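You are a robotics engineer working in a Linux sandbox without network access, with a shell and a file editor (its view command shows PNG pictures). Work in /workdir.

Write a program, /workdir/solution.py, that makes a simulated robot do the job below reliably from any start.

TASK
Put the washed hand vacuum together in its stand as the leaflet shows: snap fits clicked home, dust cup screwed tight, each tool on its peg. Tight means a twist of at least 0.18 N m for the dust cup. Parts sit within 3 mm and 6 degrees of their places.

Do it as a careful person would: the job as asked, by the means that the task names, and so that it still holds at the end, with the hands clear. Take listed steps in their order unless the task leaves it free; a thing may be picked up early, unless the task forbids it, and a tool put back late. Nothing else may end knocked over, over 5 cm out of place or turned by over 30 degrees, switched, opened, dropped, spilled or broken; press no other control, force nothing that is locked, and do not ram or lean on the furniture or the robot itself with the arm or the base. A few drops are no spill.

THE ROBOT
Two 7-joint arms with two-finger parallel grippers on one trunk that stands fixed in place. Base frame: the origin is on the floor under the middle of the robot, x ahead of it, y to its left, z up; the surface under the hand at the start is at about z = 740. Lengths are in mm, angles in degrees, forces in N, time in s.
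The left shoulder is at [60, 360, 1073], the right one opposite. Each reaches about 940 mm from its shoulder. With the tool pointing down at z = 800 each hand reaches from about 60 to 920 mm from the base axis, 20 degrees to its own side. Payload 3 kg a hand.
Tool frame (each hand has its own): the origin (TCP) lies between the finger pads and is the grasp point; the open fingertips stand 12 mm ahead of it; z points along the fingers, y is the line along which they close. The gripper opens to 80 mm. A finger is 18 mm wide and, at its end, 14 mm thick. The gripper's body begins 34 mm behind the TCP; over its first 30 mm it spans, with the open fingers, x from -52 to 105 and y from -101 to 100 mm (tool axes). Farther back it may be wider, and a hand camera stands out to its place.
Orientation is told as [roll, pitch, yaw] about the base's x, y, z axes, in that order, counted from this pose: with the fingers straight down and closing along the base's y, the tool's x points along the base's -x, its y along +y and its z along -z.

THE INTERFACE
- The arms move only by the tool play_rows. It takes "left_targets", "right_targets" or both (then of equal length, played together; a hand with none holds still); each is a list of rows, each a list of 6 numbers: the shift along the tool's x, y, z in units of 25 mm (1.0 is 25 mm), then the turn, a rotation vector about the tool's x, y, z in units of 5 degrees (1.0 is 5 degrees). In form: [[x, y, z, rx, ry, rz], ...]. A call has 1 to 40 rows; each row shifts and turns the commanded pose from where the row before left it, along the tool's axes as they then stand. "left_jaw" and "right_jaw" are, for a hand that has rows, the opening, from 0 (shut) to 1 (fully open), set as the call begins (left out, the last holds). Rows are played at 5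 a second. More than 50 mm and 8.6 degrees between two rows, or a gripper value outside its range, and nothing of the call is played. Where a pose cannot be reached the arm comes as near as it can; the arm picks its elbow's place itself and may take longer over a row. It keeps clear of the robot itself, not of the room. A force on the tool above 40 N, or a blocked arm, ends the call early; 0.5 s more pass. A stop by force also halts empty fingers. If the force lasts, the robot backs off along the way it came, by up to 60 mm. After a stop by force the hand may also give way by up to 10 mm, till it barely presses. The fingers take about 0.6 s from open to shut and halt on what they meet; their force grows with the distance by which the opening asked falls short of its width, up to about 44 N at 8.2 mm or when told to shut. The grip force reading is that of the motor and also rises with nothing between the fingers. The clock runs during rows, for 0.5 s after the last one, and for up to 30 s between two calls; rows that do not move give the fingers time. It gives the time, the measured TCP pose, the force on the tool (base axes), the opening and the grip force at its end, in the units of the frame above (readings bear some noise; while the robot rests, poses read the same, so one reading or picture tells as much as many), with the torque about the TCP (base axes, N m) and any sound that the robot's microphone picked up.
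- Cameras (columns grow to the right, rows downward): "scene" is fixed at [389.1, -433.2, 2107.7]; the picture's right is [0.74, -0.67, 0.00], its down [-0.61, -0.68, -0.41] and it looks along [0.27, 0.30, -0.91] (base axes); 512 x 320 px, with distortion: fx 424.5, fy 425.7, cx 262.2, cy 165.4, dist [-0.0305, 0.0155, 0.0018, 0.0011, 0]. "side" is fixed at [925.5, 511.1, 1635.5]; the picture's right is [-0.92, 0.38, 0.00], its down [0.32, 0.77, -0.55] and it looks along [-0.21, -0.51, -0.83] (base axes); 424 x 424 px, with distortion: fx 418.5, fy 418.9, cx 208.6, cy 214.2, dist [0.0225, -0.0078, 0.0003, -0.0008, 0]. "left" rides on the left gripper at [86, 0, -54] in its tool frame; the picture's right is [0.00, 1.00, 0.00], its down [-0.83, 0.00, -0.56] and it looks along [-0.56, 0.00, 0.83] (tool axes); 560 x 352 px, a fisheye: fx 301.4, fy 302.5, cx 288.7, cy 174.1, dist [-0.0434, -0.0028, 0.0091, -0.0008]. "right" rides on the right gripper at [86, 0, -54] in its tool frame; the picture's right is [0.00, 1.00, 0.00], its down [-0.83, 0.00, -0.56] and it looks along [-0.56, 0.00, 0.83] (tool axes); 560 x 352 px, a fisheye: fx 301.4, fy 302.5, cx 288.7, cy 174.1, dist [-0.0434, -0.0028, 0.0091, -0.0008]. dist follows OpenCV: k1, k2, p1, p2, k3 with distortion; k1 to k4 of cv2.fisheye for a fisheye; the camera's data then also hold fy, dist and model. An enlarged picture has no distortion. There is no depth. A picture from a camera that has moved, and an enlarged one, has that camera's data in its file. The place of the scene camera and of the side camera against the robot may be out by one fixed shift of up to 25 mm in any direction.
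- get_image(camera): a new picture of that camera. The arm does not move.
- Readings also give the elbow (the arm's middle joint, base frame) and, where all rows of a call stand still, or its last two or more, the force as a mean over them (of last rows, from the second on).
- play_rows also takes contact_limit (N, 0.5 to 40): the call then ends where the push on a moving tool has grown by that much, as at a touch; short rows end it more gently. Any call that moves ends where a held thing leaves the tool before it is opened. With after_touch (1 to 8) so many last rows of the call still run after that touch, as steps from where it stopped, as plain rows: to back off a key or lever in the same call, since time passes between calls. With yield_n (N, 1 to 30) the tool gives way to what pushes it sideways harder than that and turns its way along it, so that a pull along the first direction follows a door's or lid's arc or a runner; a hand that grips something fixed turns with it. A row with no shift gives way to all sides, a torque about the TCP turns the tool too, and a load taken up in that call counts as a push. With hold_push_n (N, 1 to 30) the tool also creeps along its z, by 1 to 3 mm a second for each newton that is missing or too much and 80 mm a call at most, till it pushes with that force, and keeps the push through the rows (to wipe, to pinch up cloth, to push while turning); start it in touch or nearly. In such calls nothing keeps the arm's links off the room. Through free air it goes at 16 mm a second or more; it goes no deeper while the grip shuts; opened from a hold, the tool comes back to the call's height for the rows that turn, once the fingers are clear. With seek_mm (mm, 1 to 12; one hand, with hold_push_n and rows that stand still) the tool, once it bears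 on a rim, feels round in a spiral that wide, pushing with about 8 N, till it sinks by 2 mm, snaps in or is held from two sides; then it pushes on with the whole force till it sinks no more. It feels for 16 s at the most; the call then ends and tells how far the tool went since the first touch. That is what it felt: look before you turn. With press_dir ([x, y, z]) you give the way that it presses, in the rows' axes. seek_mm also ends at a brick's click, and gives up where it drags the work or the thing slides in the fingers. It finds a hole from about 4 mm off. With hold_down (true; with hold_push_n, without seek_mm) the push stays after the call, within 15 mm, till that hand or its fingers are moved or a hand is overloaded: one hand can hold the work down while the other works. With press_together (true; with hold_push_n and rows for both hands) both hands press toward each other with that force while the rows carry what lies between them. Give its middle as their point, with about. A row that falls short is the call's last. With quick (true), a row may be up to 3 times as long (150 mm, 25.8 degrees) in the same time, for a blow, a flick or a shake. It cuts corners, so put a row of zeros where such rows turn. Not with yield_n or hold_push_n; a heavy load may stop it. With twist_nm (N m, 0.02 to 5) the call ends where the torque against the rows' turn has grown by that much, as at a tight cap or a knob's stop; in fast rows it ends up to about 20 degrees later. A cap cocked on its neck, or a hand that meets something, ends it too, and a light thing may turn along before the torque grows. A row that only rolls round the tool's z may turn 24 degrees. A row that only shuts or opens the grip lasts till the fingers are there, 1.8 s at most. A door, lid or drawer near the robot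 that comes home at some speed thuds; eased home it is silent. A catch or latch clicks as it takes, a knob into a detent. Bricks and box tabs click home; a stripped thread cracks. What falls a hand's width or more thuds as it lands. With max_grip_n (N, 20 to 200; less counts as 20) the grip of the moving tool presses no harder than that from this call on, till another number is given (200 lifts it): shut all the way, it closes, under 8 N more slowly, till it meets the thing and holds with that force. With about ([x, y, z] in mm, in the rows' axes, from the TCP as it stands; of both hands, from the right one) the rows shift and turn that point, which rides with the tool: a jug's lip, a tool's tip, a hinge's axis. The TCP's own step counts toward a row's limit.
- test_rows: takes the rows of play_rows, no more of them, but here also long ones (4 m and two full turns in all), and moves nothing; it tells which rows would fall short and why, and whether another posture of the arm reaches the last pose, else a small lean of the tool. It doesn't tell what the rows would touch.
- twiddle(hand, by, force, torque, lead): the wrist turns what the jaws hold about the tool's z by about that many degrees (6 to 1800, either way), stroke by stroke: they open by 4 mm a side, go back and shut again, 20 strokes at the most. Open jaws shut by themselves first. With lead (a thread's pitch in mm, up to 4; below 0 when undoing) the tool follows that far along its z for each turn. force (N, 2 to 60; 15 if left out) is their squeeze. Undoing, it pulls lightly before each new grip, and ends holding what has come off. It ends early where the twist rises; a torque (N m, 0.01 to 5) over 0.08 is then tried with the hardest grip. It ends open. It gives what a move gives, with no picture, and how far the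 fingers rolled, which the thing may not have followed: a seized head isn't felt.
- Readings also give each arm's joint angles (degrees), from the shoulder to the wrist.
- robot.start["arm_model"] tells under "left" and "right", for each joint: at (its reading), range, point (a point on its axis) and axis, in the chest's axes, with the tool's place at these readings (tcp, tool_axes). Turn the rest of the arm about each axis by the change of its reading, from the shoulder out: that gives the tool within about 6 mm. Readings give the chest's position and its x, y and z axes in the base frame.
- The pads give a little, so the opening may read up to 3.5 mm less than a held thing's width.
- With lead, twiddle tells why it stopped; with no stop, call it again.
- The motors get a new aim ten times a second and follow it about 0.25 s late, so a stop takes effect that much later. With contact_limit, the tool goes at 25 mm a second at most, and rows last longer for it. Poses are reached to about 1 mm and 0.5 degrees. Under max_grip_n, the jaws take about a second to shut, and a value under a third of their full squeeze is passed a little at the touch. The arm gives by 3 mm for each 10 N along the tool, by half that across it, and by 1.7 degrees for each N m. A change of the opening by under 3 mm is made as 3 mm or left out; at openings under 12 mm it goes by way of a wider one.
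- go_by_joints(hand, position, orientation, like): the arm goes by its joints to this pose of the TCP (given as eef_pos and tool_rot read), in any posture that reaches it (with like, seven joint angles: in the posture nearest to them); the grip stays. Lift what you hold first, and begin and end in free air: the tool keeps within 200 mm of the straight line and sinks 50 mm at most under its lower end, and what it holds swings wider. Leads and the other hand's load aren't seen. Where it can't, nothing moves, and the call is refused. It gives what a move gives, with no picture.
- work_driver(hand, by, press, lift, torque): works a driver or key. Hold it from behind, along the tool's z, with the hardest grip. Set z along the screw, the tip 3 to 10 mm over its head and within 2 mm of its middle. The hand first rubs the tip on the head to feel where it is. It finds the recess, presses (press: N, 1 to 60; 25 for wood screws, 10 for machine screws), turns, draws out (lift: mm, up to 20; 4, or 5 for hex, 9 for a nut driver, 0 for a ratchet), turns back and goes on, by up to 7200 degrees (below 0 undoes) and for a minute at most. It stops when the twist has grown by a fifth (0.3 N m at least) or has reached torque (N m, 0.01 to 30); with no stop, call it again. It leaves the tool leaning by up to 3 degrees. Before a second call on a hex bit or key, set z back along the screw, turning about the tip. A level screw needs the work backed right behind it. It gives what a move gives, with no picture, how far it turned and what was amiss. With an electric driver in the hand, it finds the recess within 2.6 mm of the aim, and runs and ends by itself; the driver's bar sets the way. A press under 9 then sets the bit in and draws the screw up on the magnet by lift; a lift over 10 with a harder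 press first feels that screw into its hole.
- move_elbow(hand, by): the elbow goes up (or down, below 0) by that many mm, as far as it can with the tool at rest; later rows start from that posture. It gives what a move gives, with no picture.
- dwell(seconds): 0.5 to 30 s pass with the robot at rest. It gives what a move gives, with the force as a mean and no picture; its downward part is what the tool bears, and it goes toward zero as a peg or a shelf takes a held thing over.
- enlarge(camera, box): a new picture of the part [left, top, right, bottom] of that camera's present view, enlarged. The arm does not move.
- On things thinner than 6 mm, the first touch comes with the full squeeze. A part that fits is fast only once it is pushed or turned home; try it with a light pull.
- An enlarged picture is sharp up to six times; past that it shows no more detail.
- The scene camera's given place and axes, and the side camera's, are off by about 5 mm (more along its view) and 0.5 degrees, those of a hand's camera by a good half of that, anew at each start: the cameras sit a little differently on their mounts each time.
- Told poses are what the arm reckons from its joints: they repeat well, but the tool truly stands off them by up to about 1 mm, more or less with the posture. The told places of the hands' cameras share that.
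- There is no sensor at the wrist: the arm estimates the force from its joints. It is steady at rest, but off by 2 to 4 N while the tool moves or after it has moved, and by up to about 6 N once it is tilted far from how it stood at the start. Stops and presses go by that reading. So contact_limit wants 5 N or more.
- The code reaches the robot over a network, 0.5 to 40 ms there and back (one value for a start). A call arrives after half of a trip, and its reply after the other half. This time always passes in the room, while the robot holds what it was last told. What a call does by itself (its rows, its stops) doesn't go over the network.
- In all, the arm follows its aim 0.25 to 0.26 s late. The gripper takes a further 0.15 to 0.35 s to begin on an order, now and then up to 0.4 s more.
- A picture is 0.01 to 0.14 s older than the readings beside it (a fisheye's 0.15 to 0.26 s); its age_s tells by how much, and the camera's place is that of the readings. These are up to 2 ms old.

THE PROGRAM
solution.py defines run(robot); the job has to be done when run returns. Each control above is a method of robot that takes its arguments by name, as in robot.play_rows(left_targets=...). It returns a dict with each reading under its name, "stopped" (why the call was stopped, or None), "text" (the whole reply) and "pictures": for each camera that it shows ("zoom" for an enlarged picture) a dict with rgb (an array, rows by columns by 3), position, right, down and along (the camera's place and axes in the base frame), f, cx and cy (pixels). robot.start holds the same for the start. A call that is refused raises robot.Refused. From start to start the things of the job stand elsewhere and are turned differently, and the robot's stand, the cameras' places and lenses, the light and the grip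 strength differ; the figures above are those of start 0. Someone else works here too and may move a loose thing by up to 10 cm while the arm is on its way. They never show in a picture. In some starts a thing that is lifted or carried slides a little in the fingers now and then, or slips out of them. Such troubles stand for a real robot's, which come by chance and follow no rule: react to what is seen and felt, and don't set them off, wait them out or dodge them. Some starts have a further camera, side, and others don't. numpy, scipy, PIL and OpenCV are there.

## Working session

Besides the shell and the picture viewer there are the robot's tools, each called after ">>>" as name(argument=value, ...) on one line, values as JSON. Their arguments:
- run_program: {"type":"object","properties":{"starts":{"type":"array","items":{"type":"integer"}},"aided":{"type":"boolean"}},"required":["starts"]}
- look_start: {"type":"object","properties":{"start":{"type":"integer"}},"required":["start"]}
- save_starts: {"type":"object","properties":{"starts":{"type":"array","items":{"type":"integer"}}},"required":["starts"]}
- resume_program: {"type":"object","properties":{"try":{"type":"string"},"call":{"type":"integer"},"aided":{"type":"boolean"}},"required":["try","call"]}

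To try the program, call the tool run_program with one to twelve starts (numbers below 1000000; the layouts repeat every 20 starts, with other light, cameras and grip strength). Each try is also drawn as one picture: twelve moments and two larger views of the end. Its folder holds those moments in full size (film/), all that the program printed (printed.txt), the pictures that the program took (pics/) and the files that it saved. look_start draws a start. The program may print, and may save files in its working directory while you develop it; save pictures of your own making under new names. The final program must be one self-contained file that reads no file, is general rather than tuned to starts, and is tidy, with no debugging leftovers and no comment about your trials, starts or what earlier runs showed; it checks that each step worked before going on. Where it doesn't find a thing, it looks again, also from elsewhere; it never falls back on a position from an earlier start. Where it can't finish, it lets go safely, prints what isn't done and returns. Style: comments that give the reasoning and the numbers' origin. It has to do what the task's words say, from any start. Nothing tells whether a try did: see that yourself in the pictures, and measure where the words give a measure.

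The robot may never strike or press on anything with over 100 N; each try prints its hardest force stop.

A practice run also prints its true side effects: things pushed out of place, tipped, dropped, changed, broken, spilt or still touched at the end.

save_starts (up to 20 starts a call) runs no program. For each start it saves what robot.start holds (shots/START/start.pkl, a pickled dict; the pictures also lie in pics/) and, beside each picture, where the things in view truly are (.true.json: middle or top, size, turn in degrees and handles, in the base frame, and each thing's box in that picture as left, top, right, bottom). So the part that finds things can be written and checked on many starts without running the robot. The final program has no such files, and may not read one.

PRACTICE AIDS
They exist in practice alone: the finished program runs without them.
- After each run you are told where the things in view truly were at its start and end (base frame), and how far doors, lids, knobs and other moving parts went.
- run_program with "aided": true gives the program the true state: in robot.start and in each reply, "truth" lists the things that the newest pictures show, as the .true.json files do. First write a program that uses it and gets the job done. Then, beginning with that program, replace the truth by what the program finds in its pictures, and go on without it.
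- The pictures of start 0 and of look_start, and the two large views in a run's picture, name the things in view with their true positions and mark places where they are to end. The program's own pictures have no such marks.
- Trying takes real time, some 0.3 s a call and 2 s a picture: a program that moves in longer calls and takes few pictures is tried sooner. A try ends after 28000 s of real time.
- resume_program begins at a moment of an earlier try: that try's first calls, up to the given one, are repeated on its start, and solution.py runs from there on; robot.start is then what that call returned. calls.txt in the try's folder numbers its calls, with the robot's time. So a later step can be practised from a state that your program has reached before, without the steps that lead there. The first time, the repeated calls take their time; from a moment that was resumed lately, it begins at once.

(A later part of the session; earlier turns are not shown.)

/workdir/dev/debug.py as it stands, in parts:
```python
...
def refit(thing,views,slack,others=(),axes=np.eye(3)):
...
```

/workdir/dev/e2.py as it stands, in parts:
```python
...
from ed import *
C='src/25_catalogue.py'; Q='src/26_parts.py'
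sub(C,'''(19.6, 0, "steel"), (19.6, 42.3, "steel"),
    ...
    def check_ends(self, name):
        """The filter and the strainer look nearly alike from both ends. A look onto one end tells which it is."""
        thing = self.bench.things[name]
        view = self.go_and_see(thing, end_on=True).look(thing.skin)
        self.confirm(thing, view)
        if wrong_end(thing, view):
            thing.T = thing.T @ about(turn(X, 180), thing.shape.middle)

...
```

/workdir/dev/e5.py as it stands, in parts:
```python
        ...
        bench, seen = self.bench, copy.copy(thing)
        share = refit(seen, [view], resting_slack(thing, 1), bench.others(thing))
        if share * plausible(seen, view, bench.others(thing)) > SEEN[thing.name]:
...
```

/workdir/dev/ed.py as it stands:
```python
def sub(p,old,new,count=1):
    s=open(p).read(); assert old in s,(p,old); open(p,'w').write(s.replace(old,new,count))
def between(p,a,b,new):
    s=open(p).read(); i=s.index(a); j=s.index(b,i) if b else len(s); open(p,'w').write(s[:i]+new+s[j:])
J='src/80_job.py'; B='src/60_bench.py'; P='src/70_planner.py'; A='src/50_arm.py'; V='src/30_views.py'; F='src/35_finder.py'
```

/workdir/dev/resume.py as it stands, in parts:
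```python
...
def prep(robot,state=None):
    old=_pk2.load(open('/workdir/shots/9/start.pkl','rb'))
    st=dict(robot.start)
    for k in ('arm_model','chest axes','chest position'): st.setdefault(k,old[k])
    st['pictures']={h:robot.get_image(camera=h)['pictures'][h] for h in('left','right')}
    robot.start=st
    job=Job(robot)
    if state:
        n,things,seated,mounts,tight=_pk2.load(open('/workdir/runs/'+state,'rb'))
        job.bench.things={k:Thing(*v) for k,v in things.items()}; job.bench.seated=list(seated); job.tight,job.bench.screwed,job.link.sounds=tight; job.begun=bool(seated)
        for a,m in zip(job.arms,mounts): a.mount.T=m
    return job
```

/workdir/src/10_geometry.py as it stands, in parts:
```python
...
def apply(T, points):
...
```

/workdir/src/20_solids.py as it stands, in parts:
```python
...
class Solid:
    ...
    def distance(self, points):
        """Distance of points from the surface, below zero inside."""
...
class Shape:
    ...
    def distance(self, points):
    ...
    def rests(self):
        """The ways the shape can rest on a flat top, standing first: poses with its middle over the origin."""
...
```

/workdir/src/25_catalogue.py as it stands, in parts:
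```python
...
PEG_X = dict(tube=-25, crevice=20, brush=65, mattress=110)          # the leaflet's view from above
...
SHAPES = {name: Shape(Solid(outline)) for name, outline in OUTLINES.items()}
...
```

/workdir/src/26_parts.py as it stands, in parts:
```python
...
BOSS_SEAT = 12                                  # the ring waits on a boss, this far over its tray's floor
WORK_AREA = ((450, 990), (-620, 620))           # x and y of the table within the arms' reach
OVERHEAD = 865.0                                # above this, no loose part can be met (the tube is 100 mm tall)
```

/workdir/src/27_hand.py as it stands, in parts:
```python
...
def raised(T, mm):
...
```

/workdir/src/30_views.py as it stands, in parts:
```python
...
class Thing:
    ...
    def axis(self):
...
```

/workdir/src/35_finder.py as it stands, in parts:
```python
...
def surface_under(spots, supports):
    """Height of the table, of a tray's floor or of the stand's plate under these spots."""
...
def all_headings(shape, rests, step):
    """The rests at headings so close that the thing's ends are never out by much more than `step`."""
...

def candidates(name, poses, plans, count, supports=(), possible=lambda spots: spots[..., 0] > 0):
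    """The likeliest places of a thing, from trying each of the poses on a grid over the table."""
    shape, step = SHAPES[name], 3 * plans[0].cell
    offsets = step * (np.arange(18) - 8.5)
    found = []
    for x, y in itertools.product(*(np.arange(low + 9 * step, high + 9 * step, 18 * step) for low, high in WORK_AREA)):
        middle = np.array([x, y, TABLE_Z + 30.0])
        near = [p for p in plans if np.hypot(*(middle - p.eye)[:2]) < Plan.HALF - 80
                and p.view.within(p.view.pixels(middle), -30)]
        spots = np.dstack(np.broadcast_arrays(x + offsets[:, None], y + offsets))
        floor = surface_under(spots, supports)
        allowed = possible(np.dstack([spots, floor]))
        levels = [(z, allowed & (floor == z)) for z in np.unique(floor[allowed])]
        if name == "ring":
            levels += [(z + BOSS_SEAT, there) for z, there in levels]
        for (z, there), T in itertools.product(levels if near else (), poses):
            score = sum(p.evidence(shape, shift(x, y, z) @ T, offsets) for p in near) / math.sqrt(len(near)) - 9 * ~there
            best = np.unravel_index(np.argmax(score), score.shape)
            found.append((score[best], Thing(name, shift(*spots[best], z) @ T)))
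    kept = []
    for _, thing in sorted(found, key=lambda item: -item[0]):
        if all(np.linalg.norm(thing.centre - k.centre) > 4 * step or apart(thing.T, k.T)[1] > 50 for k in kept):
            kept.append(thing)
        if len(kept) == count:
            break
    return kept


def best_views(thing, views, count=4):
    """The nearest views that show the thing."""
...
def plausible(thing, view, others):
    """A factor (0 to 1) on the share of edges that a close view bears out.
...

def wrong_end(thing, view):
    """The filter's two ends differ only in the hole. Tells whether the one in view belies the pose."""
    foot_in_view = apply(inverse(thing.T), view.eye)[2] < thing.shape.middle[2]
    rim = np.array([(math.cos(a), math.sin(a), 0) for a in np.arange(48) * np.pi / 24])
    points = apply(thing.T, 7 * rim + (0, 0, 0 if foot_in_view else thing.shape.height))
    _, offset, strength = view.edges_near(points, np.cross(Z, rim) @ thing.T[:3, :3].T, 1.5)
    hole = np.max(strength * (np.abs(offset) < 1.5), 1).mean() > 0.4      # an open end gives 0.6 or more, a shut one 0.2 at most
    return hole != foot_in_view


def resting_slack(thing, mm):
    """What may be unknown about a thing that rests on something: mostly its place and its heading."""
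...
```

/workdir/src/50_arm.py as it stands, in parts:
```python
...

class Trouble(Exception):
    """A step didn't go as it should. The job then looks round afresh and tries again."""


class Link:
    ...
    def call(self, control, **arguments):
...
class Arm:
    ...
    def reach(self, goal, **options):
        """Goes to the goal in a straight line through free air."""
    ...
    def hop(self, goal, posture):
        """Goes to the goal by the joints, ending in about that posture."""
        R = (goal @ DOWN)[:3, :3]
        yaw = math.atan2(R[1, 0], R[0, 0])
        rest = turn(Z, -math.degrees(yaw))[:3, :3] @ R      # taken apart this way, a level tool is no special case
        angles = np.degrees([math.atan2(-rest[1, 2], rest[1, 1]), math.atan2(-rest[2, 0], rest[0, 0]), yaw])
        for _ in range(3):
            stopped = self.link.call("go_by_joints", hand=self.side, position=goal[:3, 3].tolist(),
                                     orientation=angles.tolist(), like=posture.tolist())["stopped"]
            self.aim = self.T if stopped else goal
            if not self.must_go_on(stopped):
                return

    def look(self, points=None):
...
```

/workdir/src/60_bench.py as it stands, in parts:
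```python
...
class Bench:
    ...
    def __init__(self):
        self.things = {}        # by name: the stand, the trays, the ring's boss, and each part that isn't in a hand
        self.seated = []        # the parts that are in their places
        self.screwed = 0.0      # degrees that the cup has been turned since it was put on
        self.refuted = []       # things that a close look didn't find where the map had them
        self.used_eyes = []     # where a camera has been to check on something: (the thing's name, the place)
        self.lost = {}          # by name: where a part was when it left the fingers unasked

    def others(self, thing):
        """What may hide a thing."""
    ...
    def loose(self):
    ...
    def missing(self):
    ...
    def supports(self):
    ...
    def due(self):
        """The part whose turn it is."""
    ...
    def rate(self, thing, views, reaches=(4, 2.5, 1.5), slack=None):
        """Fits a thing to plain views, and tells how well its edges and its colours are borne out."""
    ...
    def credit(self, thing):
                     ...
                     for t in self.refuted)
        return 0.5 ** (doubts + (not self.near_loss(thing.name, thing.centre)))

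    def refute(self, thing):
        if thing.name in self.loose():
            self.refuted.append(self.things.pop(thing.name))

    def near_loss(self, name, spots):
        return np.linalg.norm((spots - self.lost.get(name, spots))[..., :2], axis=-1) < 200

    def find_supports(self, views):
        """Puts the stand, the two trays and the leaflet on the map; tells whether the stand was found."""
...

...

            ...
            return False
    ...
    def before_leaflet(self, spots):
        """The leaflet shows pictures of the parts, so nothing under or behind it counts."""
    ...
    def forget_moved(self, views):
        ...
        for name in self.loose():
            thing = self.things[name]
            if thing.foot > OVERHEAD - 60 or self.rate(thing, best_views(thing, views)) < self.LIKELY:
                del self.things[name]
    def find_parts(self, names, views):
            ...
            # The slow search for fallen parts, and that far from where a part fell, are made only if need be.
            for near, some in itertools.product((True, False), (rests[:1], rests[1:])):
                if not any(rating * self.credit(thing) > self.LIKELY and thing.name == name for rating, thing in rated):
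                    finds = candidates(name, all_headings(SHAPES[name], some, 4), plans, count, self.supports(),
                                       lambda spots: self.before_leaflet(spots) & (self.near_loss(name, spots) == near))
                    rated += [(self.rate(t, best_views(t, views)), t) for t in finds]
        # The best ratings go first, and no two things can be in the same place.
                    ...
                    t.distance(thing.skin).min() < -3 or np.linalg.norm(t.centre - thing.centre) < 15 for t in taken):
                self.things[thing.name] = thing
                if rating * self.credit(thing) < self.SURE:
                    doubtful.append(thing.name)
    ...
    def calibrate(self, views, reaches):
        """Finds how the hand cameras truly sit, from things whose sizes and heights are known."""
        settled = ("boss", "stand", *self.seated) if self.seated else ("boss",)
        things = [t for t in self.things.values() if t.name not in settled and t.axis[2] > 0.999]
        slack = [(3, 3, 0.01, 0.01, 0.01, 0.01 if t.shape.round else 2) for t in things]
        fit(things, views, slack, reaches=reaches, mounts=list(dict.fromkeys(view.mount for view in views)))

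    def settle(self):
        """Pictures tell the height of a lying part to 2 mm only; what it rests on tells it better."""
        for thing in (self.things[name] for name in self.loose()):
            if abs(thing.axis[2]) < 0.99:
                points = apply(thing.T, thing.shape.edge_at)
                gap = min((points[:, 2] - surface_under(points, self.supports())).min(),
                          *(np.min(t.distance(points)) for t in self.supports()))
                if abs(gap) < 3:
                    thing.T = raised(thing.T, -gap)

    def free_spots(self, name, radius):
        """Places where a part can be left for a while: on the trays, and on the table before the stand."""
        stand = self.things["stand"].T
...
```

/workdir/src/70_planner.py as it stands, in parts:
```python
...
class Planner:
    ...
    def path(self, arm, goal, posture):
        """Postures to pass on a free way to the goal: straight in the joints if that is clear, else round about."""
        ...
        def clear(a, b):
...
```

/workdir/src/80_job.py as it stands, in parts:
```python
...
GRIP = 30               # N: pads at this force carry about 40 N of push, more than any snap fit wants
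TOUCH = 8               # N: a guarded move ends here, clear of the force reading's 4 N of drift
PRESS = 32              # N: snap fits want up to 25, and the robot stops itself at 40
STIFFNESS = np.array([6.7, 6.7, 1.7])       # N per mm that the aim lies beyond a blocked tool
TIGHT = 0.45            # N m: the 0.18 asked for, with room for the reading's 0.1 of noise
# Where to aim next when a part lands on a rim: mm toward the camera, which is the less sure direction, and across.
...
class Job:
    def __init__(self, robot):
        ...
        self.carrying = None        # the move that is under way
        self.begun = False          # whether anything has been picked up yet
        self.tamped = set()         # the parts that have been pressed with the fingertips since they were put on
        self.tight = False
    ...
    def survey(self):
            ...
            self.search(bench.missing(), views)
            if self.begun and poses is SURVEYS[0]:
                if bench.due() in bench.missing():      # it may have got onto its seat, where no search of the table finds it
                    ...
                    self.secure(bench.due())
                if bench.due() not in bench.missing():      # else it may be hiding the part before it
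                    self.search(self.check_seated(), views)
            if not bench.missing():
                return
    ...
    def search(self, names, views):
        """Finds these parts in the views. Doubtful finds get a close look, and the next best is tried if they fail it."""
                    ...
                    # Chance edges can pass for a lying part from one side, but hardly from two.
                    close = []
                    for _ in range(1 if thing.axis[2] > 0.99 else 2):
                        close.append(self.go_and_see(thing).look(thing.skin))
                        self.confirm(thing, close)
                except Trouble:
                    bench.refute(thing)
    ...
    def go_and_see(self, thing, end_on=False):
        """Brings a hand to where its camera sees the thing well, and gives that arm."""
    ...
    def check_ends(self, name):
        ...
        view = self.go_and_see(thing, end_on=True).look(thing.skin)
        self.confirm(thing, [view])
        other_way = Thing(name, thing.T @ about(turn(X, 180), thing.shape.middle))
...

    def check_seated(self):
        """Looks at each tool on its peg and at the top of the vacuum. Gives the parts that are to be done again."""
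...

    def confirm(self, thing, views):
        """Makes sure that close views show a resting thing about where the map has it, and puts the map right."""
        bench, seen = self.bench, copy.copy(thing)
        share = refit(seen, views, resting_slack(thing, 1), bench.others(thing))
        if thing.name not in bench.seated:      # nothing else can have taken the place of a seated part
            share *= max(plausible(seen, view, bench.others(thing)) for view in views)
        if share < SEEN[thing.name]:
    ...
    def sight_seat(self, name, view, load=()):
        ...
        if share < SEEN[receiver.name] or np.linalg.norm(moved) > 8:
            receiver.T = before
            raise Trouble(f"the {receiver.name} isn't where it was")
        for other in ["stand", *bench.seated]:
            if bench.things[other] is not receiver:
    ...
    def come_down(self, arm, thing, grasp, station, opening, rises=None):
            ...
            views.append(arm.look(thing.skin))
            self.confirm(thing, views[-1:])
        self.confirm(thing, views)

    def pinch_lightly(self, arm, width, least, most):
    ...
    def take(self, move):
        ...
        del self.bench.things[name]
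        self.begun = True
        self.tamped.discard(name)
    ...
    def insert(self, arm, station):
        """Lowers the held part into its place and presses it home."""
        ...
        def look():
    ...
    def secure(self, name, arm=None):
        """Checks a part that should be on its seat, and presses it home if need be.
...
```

```bash
cd /workdir && python - <<'E'
import sys; sys.path.insert(0,'dev')
from ed import *
sub(B,'''        settled = ("boss", "stand", *self.seated) if self.seated else ("boss",)
        things = [t for t in self.things.values() if t.name not in settled and t.axis[2] > 0.999]
''','''        things = [t for t in self.things.values() if t.name != "boss" and t.axis[2] > 0.999]
''')
sub(B,'''"""Finds how the hand cameras truly sit, from things whose sizes and heights are known."""
''','''"""Finds how the hand cameras truly sit, from things whose sizes and heights are known.

        That takes the full trays: with fewer things in view, the result would only get worse.
        """
        if self.begun:
            return
''')
sub(B,'''        self.screwed = 0.0 ''','''        self.suspects = set()   # those of them that a picture has since failed to show there
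        self.begun = False      # whether anything has been picked up yet
        self.ratings = {}       # by name: how a part rated when it was found
        self.screwed = 0.0 ''')
sub(J,'''        self.begun = False          # whether anything has been picked up yet
''','')
s=open(J).read().replace('if self.begun and','if bench.begun and').replace('self.begun = True','self.bench.begun = True'); open(J,'w').write(s)
sub('dev/resume.py','job.begun=','job.bench.begun=')
sub(B,'''            self.refuted.append(self.things.pop(thing.name))
''','''            self.refuted.append(self.things.pop(thing.name))
        elif thing.name in self.seated:
            self.suspects.add(thing.name)
''')
sub(B,'''    def refute(self, thing):
''','''    def refute(self, thing):
        """Notes that a close look didn't show a thing where the map has it."""
''')
between(B,'    def near_loss','    def find_supports','''    def likely_at(self, name, spots):
        """Which of the spots are near where the part fell or, if it never did, in the work area."""
        if name in self.lost:
            return np.linalg.norm((spots - self.lost[name])[..., :2], axis=-1) < 250
        return in_work_area(spots)

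''')
sub(B,'not self.near_loss(thing.name','not self.likely_at(thing.name')
sub(B,'''                    finds = candidates(name, all_headings(SHAPES[name], some, 4), plans, count, self.supports(),
                                       lambda spots: self.before_leaflet(spots) & (self.near_loss(name, spots) == near))
''','''                    finds = candidates(name, all_headings(SHAPES[name], some, 4), plans, count, self.supports(),
                                       lambda spots: self.before_leaflet(spots) & (self.likely_at(name, spots) == near))
''')
sub(B,'itertools.product((True, False), (rests[:1], rests[1:]))','itertools.product((True, False)[:1 + (name in self.lost)], (rests[:1], rests[1:]))')
sub(F,'''def candidates(name, poses, plans, count, supports=(), possible=lambda spots: spots[..., 0] > 0):''','''def in_work_area(spots):
    low, high = np.transpose(WORK_AREA)
    return np.all((spots[..., :2] > low) & (spots[..., :2] < high), -1)


def candidates(name, poses, plans, count, supports=(), possible=in_work_area):''')
sub(F,'for low, high in WORK_AREA)):','for low, high in IN_REACH)):')
sub('src/26_parts.py','''WORK_AREA = ((450, 990), (-620, 620))           # x and y of the table within the arms' reach
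''','''WORK_AREA = ((450, 990), (-620, 620))           # x and y of the table before the robot
IN_REACH = ((450, 990), (-764, 764))            # a part that falls may roll farther
''')
sub(B,'''self.rate(thing, best_views(thing, views)) < self.LIKELY:''','''self.rate(thing, best_views(thing, views)) < wanted:''')
sub(B,'''            thing = self.things[name]
            if thing.foot >''','''            thing, wanted = self.things[name], min(self.LIKELY, 0.8 * self.ratings.get(name, 1))
            if thing.foot >''')
sub(B,'''                self.things[thing.name] = thing
''','''                self.things[thing.name], self.ratings[thing.name] = thing, rating
''')
between(B,'    def settle','    def free_spots','''    def settle(self):
        """Pictures tell the height of a lying part to a few mm only; what it rests on tells it better."""
        for thing in (self.things[name] for name in self.loose()):
            if abs(thing.axis[2]) < 0.99:
                points = apply(thing.T, thing.shape.edge_at)
                gap = min((points[:, 2] - surface_under(points, self.supports())).min(),
                          *(np.min(t.distance(points)) for t in self.supports()))
                if abs(gap) < 3:
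                    thing.T = raised(thing.T, -gap)
                thing.T = raised(thing.T, max(surface_under(points, self.supports()).min() - thing.foot, 0))

''')
sub(J,'''                    close = []
                    for _ in range(1 if thing.axis[2] > 0.99 else 2):
                        close.append(self.go_and_see(thing).look(thing.skin))
                        self.confirm(thing, close)
''','''                    for _ in range(1 if thing.axis[2] > 0.99 else 2):
                        self.confirm(thing, self.go_and_see(thing).look(thing.skin))
''')
sub(J,'self.confirm(thing, [view])','self.confirm(thing, view)')
sub(J,'''            self.confirm(thing, views[-1:])
        self.confirm(thing, views)
''','''            self.confirm(thing, views[-1])
        refit(thing, views, resting_slack(thing, 1), self.bench.others(thing))
''')
sub(J,'''thing, views):
        """Makes sure that close views show''','''thing, view):
        """Makes sure that a close view shows''')
sub(J,'share = refit(seen, views,','share = refit(seen, [view],')
sub(J,'share *= max(plausible(seen, view, bench.others(thing)) for view in views)','share *= plausible(seen, view, bench.others(thing))')
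sub(J,'''            receiver.T = before
''','''            receiver.T = before
            bench.refute(receiver)
''')
sub(J,'''                if bench.due() not in bench.missing():      # else it may be hiding the part before it
                    self.search(self.check_seated(), views)
''','''                self.search(self.check_seated(bench.suspects), views)
                bench.suspects.clear()
''')
between(J,'    def check_seated','    def confirm','''    def check_seated(self, names):
        """Looks whether these parts are still in their places. Gives those that are gone from there."""
        bench = self.bench
        names = [name for name in bench.seated if name in names]
        for name in names:
            bench.seated.remove(name)
            self.secure(name)
            if name not in bench.seated:
                print(f"The {name} isn't in its place any more.")
        return [name for name in names if name not in bench.things]

''')
sub(J,'        self.check_seated()\n','        self.check_seated(["cone", *PEG_X])\n')
sub(A,'''            stopped = self.link.call("go_by_joints", hand=self.side, position=goal[:3, 3].tolist(),
                                     orientation=angles.tolist(), like=posture.tolist())["stopped"]
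''','''            try:
                stopped = self.link.call("go_by_joints", hand=self.side, position=goal[:3, 3].tolist(),
                                         orientation=angles.tolist(), like=posture.tolist())["stopped"]
            except Trouble:     # refused: over a short hop the straight line is nearly the same way
                return self.reach(goal, contact_limit=2 * TOUCH)
''')
sub(J,'''TOUCH = 8               # N: a guarded move ends here, clear of the force reading's 4 N of drift
''','')
sub(A,'''class Trouble(Exception):''','''TOUCH = 8       # N: a guarded move ends here, clear of the force reading's 4 N of drift


class Trouble(Exception):''')
E
cat runs/03[3-5]_*/log.txt | python -c "
import sys,re,collections
import numpy as np
ok=collections.defaultdict(list); bad=collections.defaultdict(list)
for l in sys.stdin:
    m=re.search(r'fit \d+ (\w+) share (\S+) at \[(.*?)\] tilt (\S+).*truth \[.*?\] (\d+) err \[(.*?)\]',l)
    if m:
        e=np.linalg.norm(eval(m[6])); z=eval(m[3])[2]; k=(m[1],'lying' if float(m[4])>45 else 'up')
        if e<4 and abs(float(m[4])-int(m[5]))<4: ok[k].append(float(m[2]))
        elif e>45: bad[k].append(float(m[2]))
for k in sorted(ok): print(k,len(ok[k]),np.percentile(ok[k],[0,2,10,50]).round(2),'false',len(bad[k]),sorted(bad[k])[-4:])
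"
```

```text
('battery', 'up') 186 [0.64 0.68 0.71 0.77] false 0 []
('brush', 'up') 121 [0.69 0.7  0.8  0.87] false 1 [0.05]
('cone', 'up') 224 [0.52 0.59 0.62 0.72] false 40 [0.32, 0.33, 0.35, 0.4]
('crevice', 'up') 117 [0.54 0.6  0.68 0.84] false 0 []
('cup', 'lying') 94 [0.35 0.45 0.5  0.61] false 32 [0.41, 0.41, 0.45, 0.49]
('cup', 'up') 191 [0.32 0.36 0.59 0.69] false 47 [0.37, 0.39, 0.4, 0.47]
('filter', 'lying') 122 [0.5  0.55 0.65 0.75] false 0 []
('filter', 'up') 87 [0.45 0.57 0.63 0.69] false 0 []
('foam', 'up') 171 [0.62 0.67 0.78 0.87] false 63 [0.37, 0.38, 0.39, 0.4]
('mattress', 'up') 129 [0.31 0.47 0.52 0.68] false 0 []
('motor', 'lying') 81 [0.64 0.68 0.71 0.82] false 0 []
('motor', 'up') 191 [0.41 0.59 0.67 0.75] false 24 [0.19, 0.21, 0.21, 0.22]
('ring', 'up') 145 [0.48 0.82 0.84 0.87] false 0 []
('stand', 'up') 114 [0.38 0.4  0.43 0.52] false 0 []
('strainer', 'up') 161 [0.59 0.64 0.7  0.76] false 28 [0.24, 0.25, 0.28, 0.44]
('tube', 'up') 95 [0.57 0.65 0.72 0.79] false 0 []
```

```bash
cd /workdir && ls && wc -l src/* && cat build.sh && cat dev/chaos.py && cat ev.sh
```

```text
build.sh
dev
ev.sh
last.sh
lg.sh
m2.py
mont.py
pics
runs
shots
solution.py
src
start0
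v
     1 src/00_head.py
    82 src/10_geometry.py
   153 src/20_solids.py
    66 src/25_catalogue.py
    31 src/26_parts.py
    57 src/27_hand.py
   223 src/30_views.py
   143 src/35_finder.py
    72 src/40_kinematics.py
   163 src/50_arm.py
   186 src/60_bench.py
   274 src/70_planner.py
   550 src/80_job.py
  2001 total
#!/bin/bash
cd /workdir
python - "$@" <<'P'
import glob,sys
parts=[open(f).read().strip('\n') for f in sorted(glob.glob('src/[0-9]*.py'))]
s=parts[0]+'\n'+'\n\n\n'.join(parts[1:])+'\n'
for extra in sys.argv[1:]: s+=open('dev/%s.py'%extra).read()
compile(s,'solution.py','exec'); open('solution.py','w').write(s)
P

# ---- chaos: drop each part once ----
_rng=[None]; _dropped=set()
def _drop(arm):
    arm.jaws(arm.opening+_rng[0].uniform(3.2,6)); arm.play([Arm.STILL]*4); arm.jaws(0,max_grip_n=GRIP)
    _log('## CHAOS drop',arm.held,_r(arm.T[:3,3])); _dropped.add(arm.held)
    arm.must_go_on('left the tool')
_reach=Arm.reach; _hop=Arm.hop; _plan={}
def _mode(arm):
    if _rng[0] is None: _rng[0]=np.random.default_rng(int(abs(arm.link.robot.start['left_eef_pos'][0])*10+abs(arm.link.robot.start['right_eef_pos'][1])*1000)+CHAOS_SEED)
    if arm.held not in _plan: _plan[arm.held]='none' if _rng[0].random()>CHAOS_P or arm.held not in CHAOS_PARTS else 'lift' if _rng[0].random()<0.75 else 'carry'
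    return None if arm.held in _dropped else _plan[arm.held]
def _creach(self,goal,**o):
    if self.held and _mode(self)=='lift' and goal[2,3]-self.aim[2,3]>60 and not o:
        _reach(self,between(self.aim,goal,_rng[0].uniform(0.5,1))); _drop(self)
    return _reach(self,goal,**o)
def _chop(self,goal,posture):
    if self.held and _mode(self)=='carry':
        j=self.joints+(posture-self.joints)*_rng[0].uniform(0.3,1); _hop(self,self.chain.forward(j[None])[0][0],j); _drop(self)
    return _hop(self,goal,posture)
Arm.reach=_creach; Arm.hop=_chop
CHAOS_SEED=0; CHAOS_P=0.8; CHAOS_PARTS=list(PARTS)[5:]; TRIES=4
#!/bin/bash
# ev.sh RUN [from-line] [to-line] : events, fits (best of consecutive), map errors
python - "$@" <<'P'
import sys,re,numpy as np
a=int(sys.argv[2]) if len(sys.argv)>2 else 0; b=int(sys.argv[3]) if len(sys.argv)>3 else 10**9
out=[]
for n,l in enumerate(open(f'runs/{sys.argv[1]}/log.txt'),1):
    if not a<=n<=b: continue
    l=l.rstrip()
    m=re.match(r'   fit (\d+) (\w+) share (\S+) at (\[.*?\]) tilt (\S+)(?:.*truth (\[.*?\]) (\d+) err (\[.*?\]))?',l)
    if m:
        e=np.linalg.norm(eval(m[8])) if m[8] else -1
        out.append(f"  f{m[1]} {m[2][:4]} {m[3]} e{e:.0f}"+(f" @{[round(x) for x in eval(m[4])]}/{float(m[5]):.0f} T{[round(x) for x in eval(m[6])] if m[6] else ''}/{m[7]}".replace(', ',',') if (e>4 or m[7] and abs(float(m[5])-int(m[7]))>6) and float(m[3])>.33 else ''))
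        if len(out)>1 and out[-2].startswith('  f') and len(out[-2])<200: out[-2:]=[out[-2]+';'+out[-1][1:]]
    elif l.startswith('   map'):
        m=re.match(r'   map (\w+) (\[.*?\]) (\d+) (\[.*?\])',l)
        if m and np.linalg.norm(eval(m[4]))>4: out.append(l)
    elif l[:2] in('>>','!!','##') or 'REFUSED' in l:
        if not re.match('>> (search|recover|check_seated|press)',l): out.append(f'{n} '+re.sub(r' cpu \d+','',l)[:130].replace(', ',','))
print('\n'.join(out))
P
```

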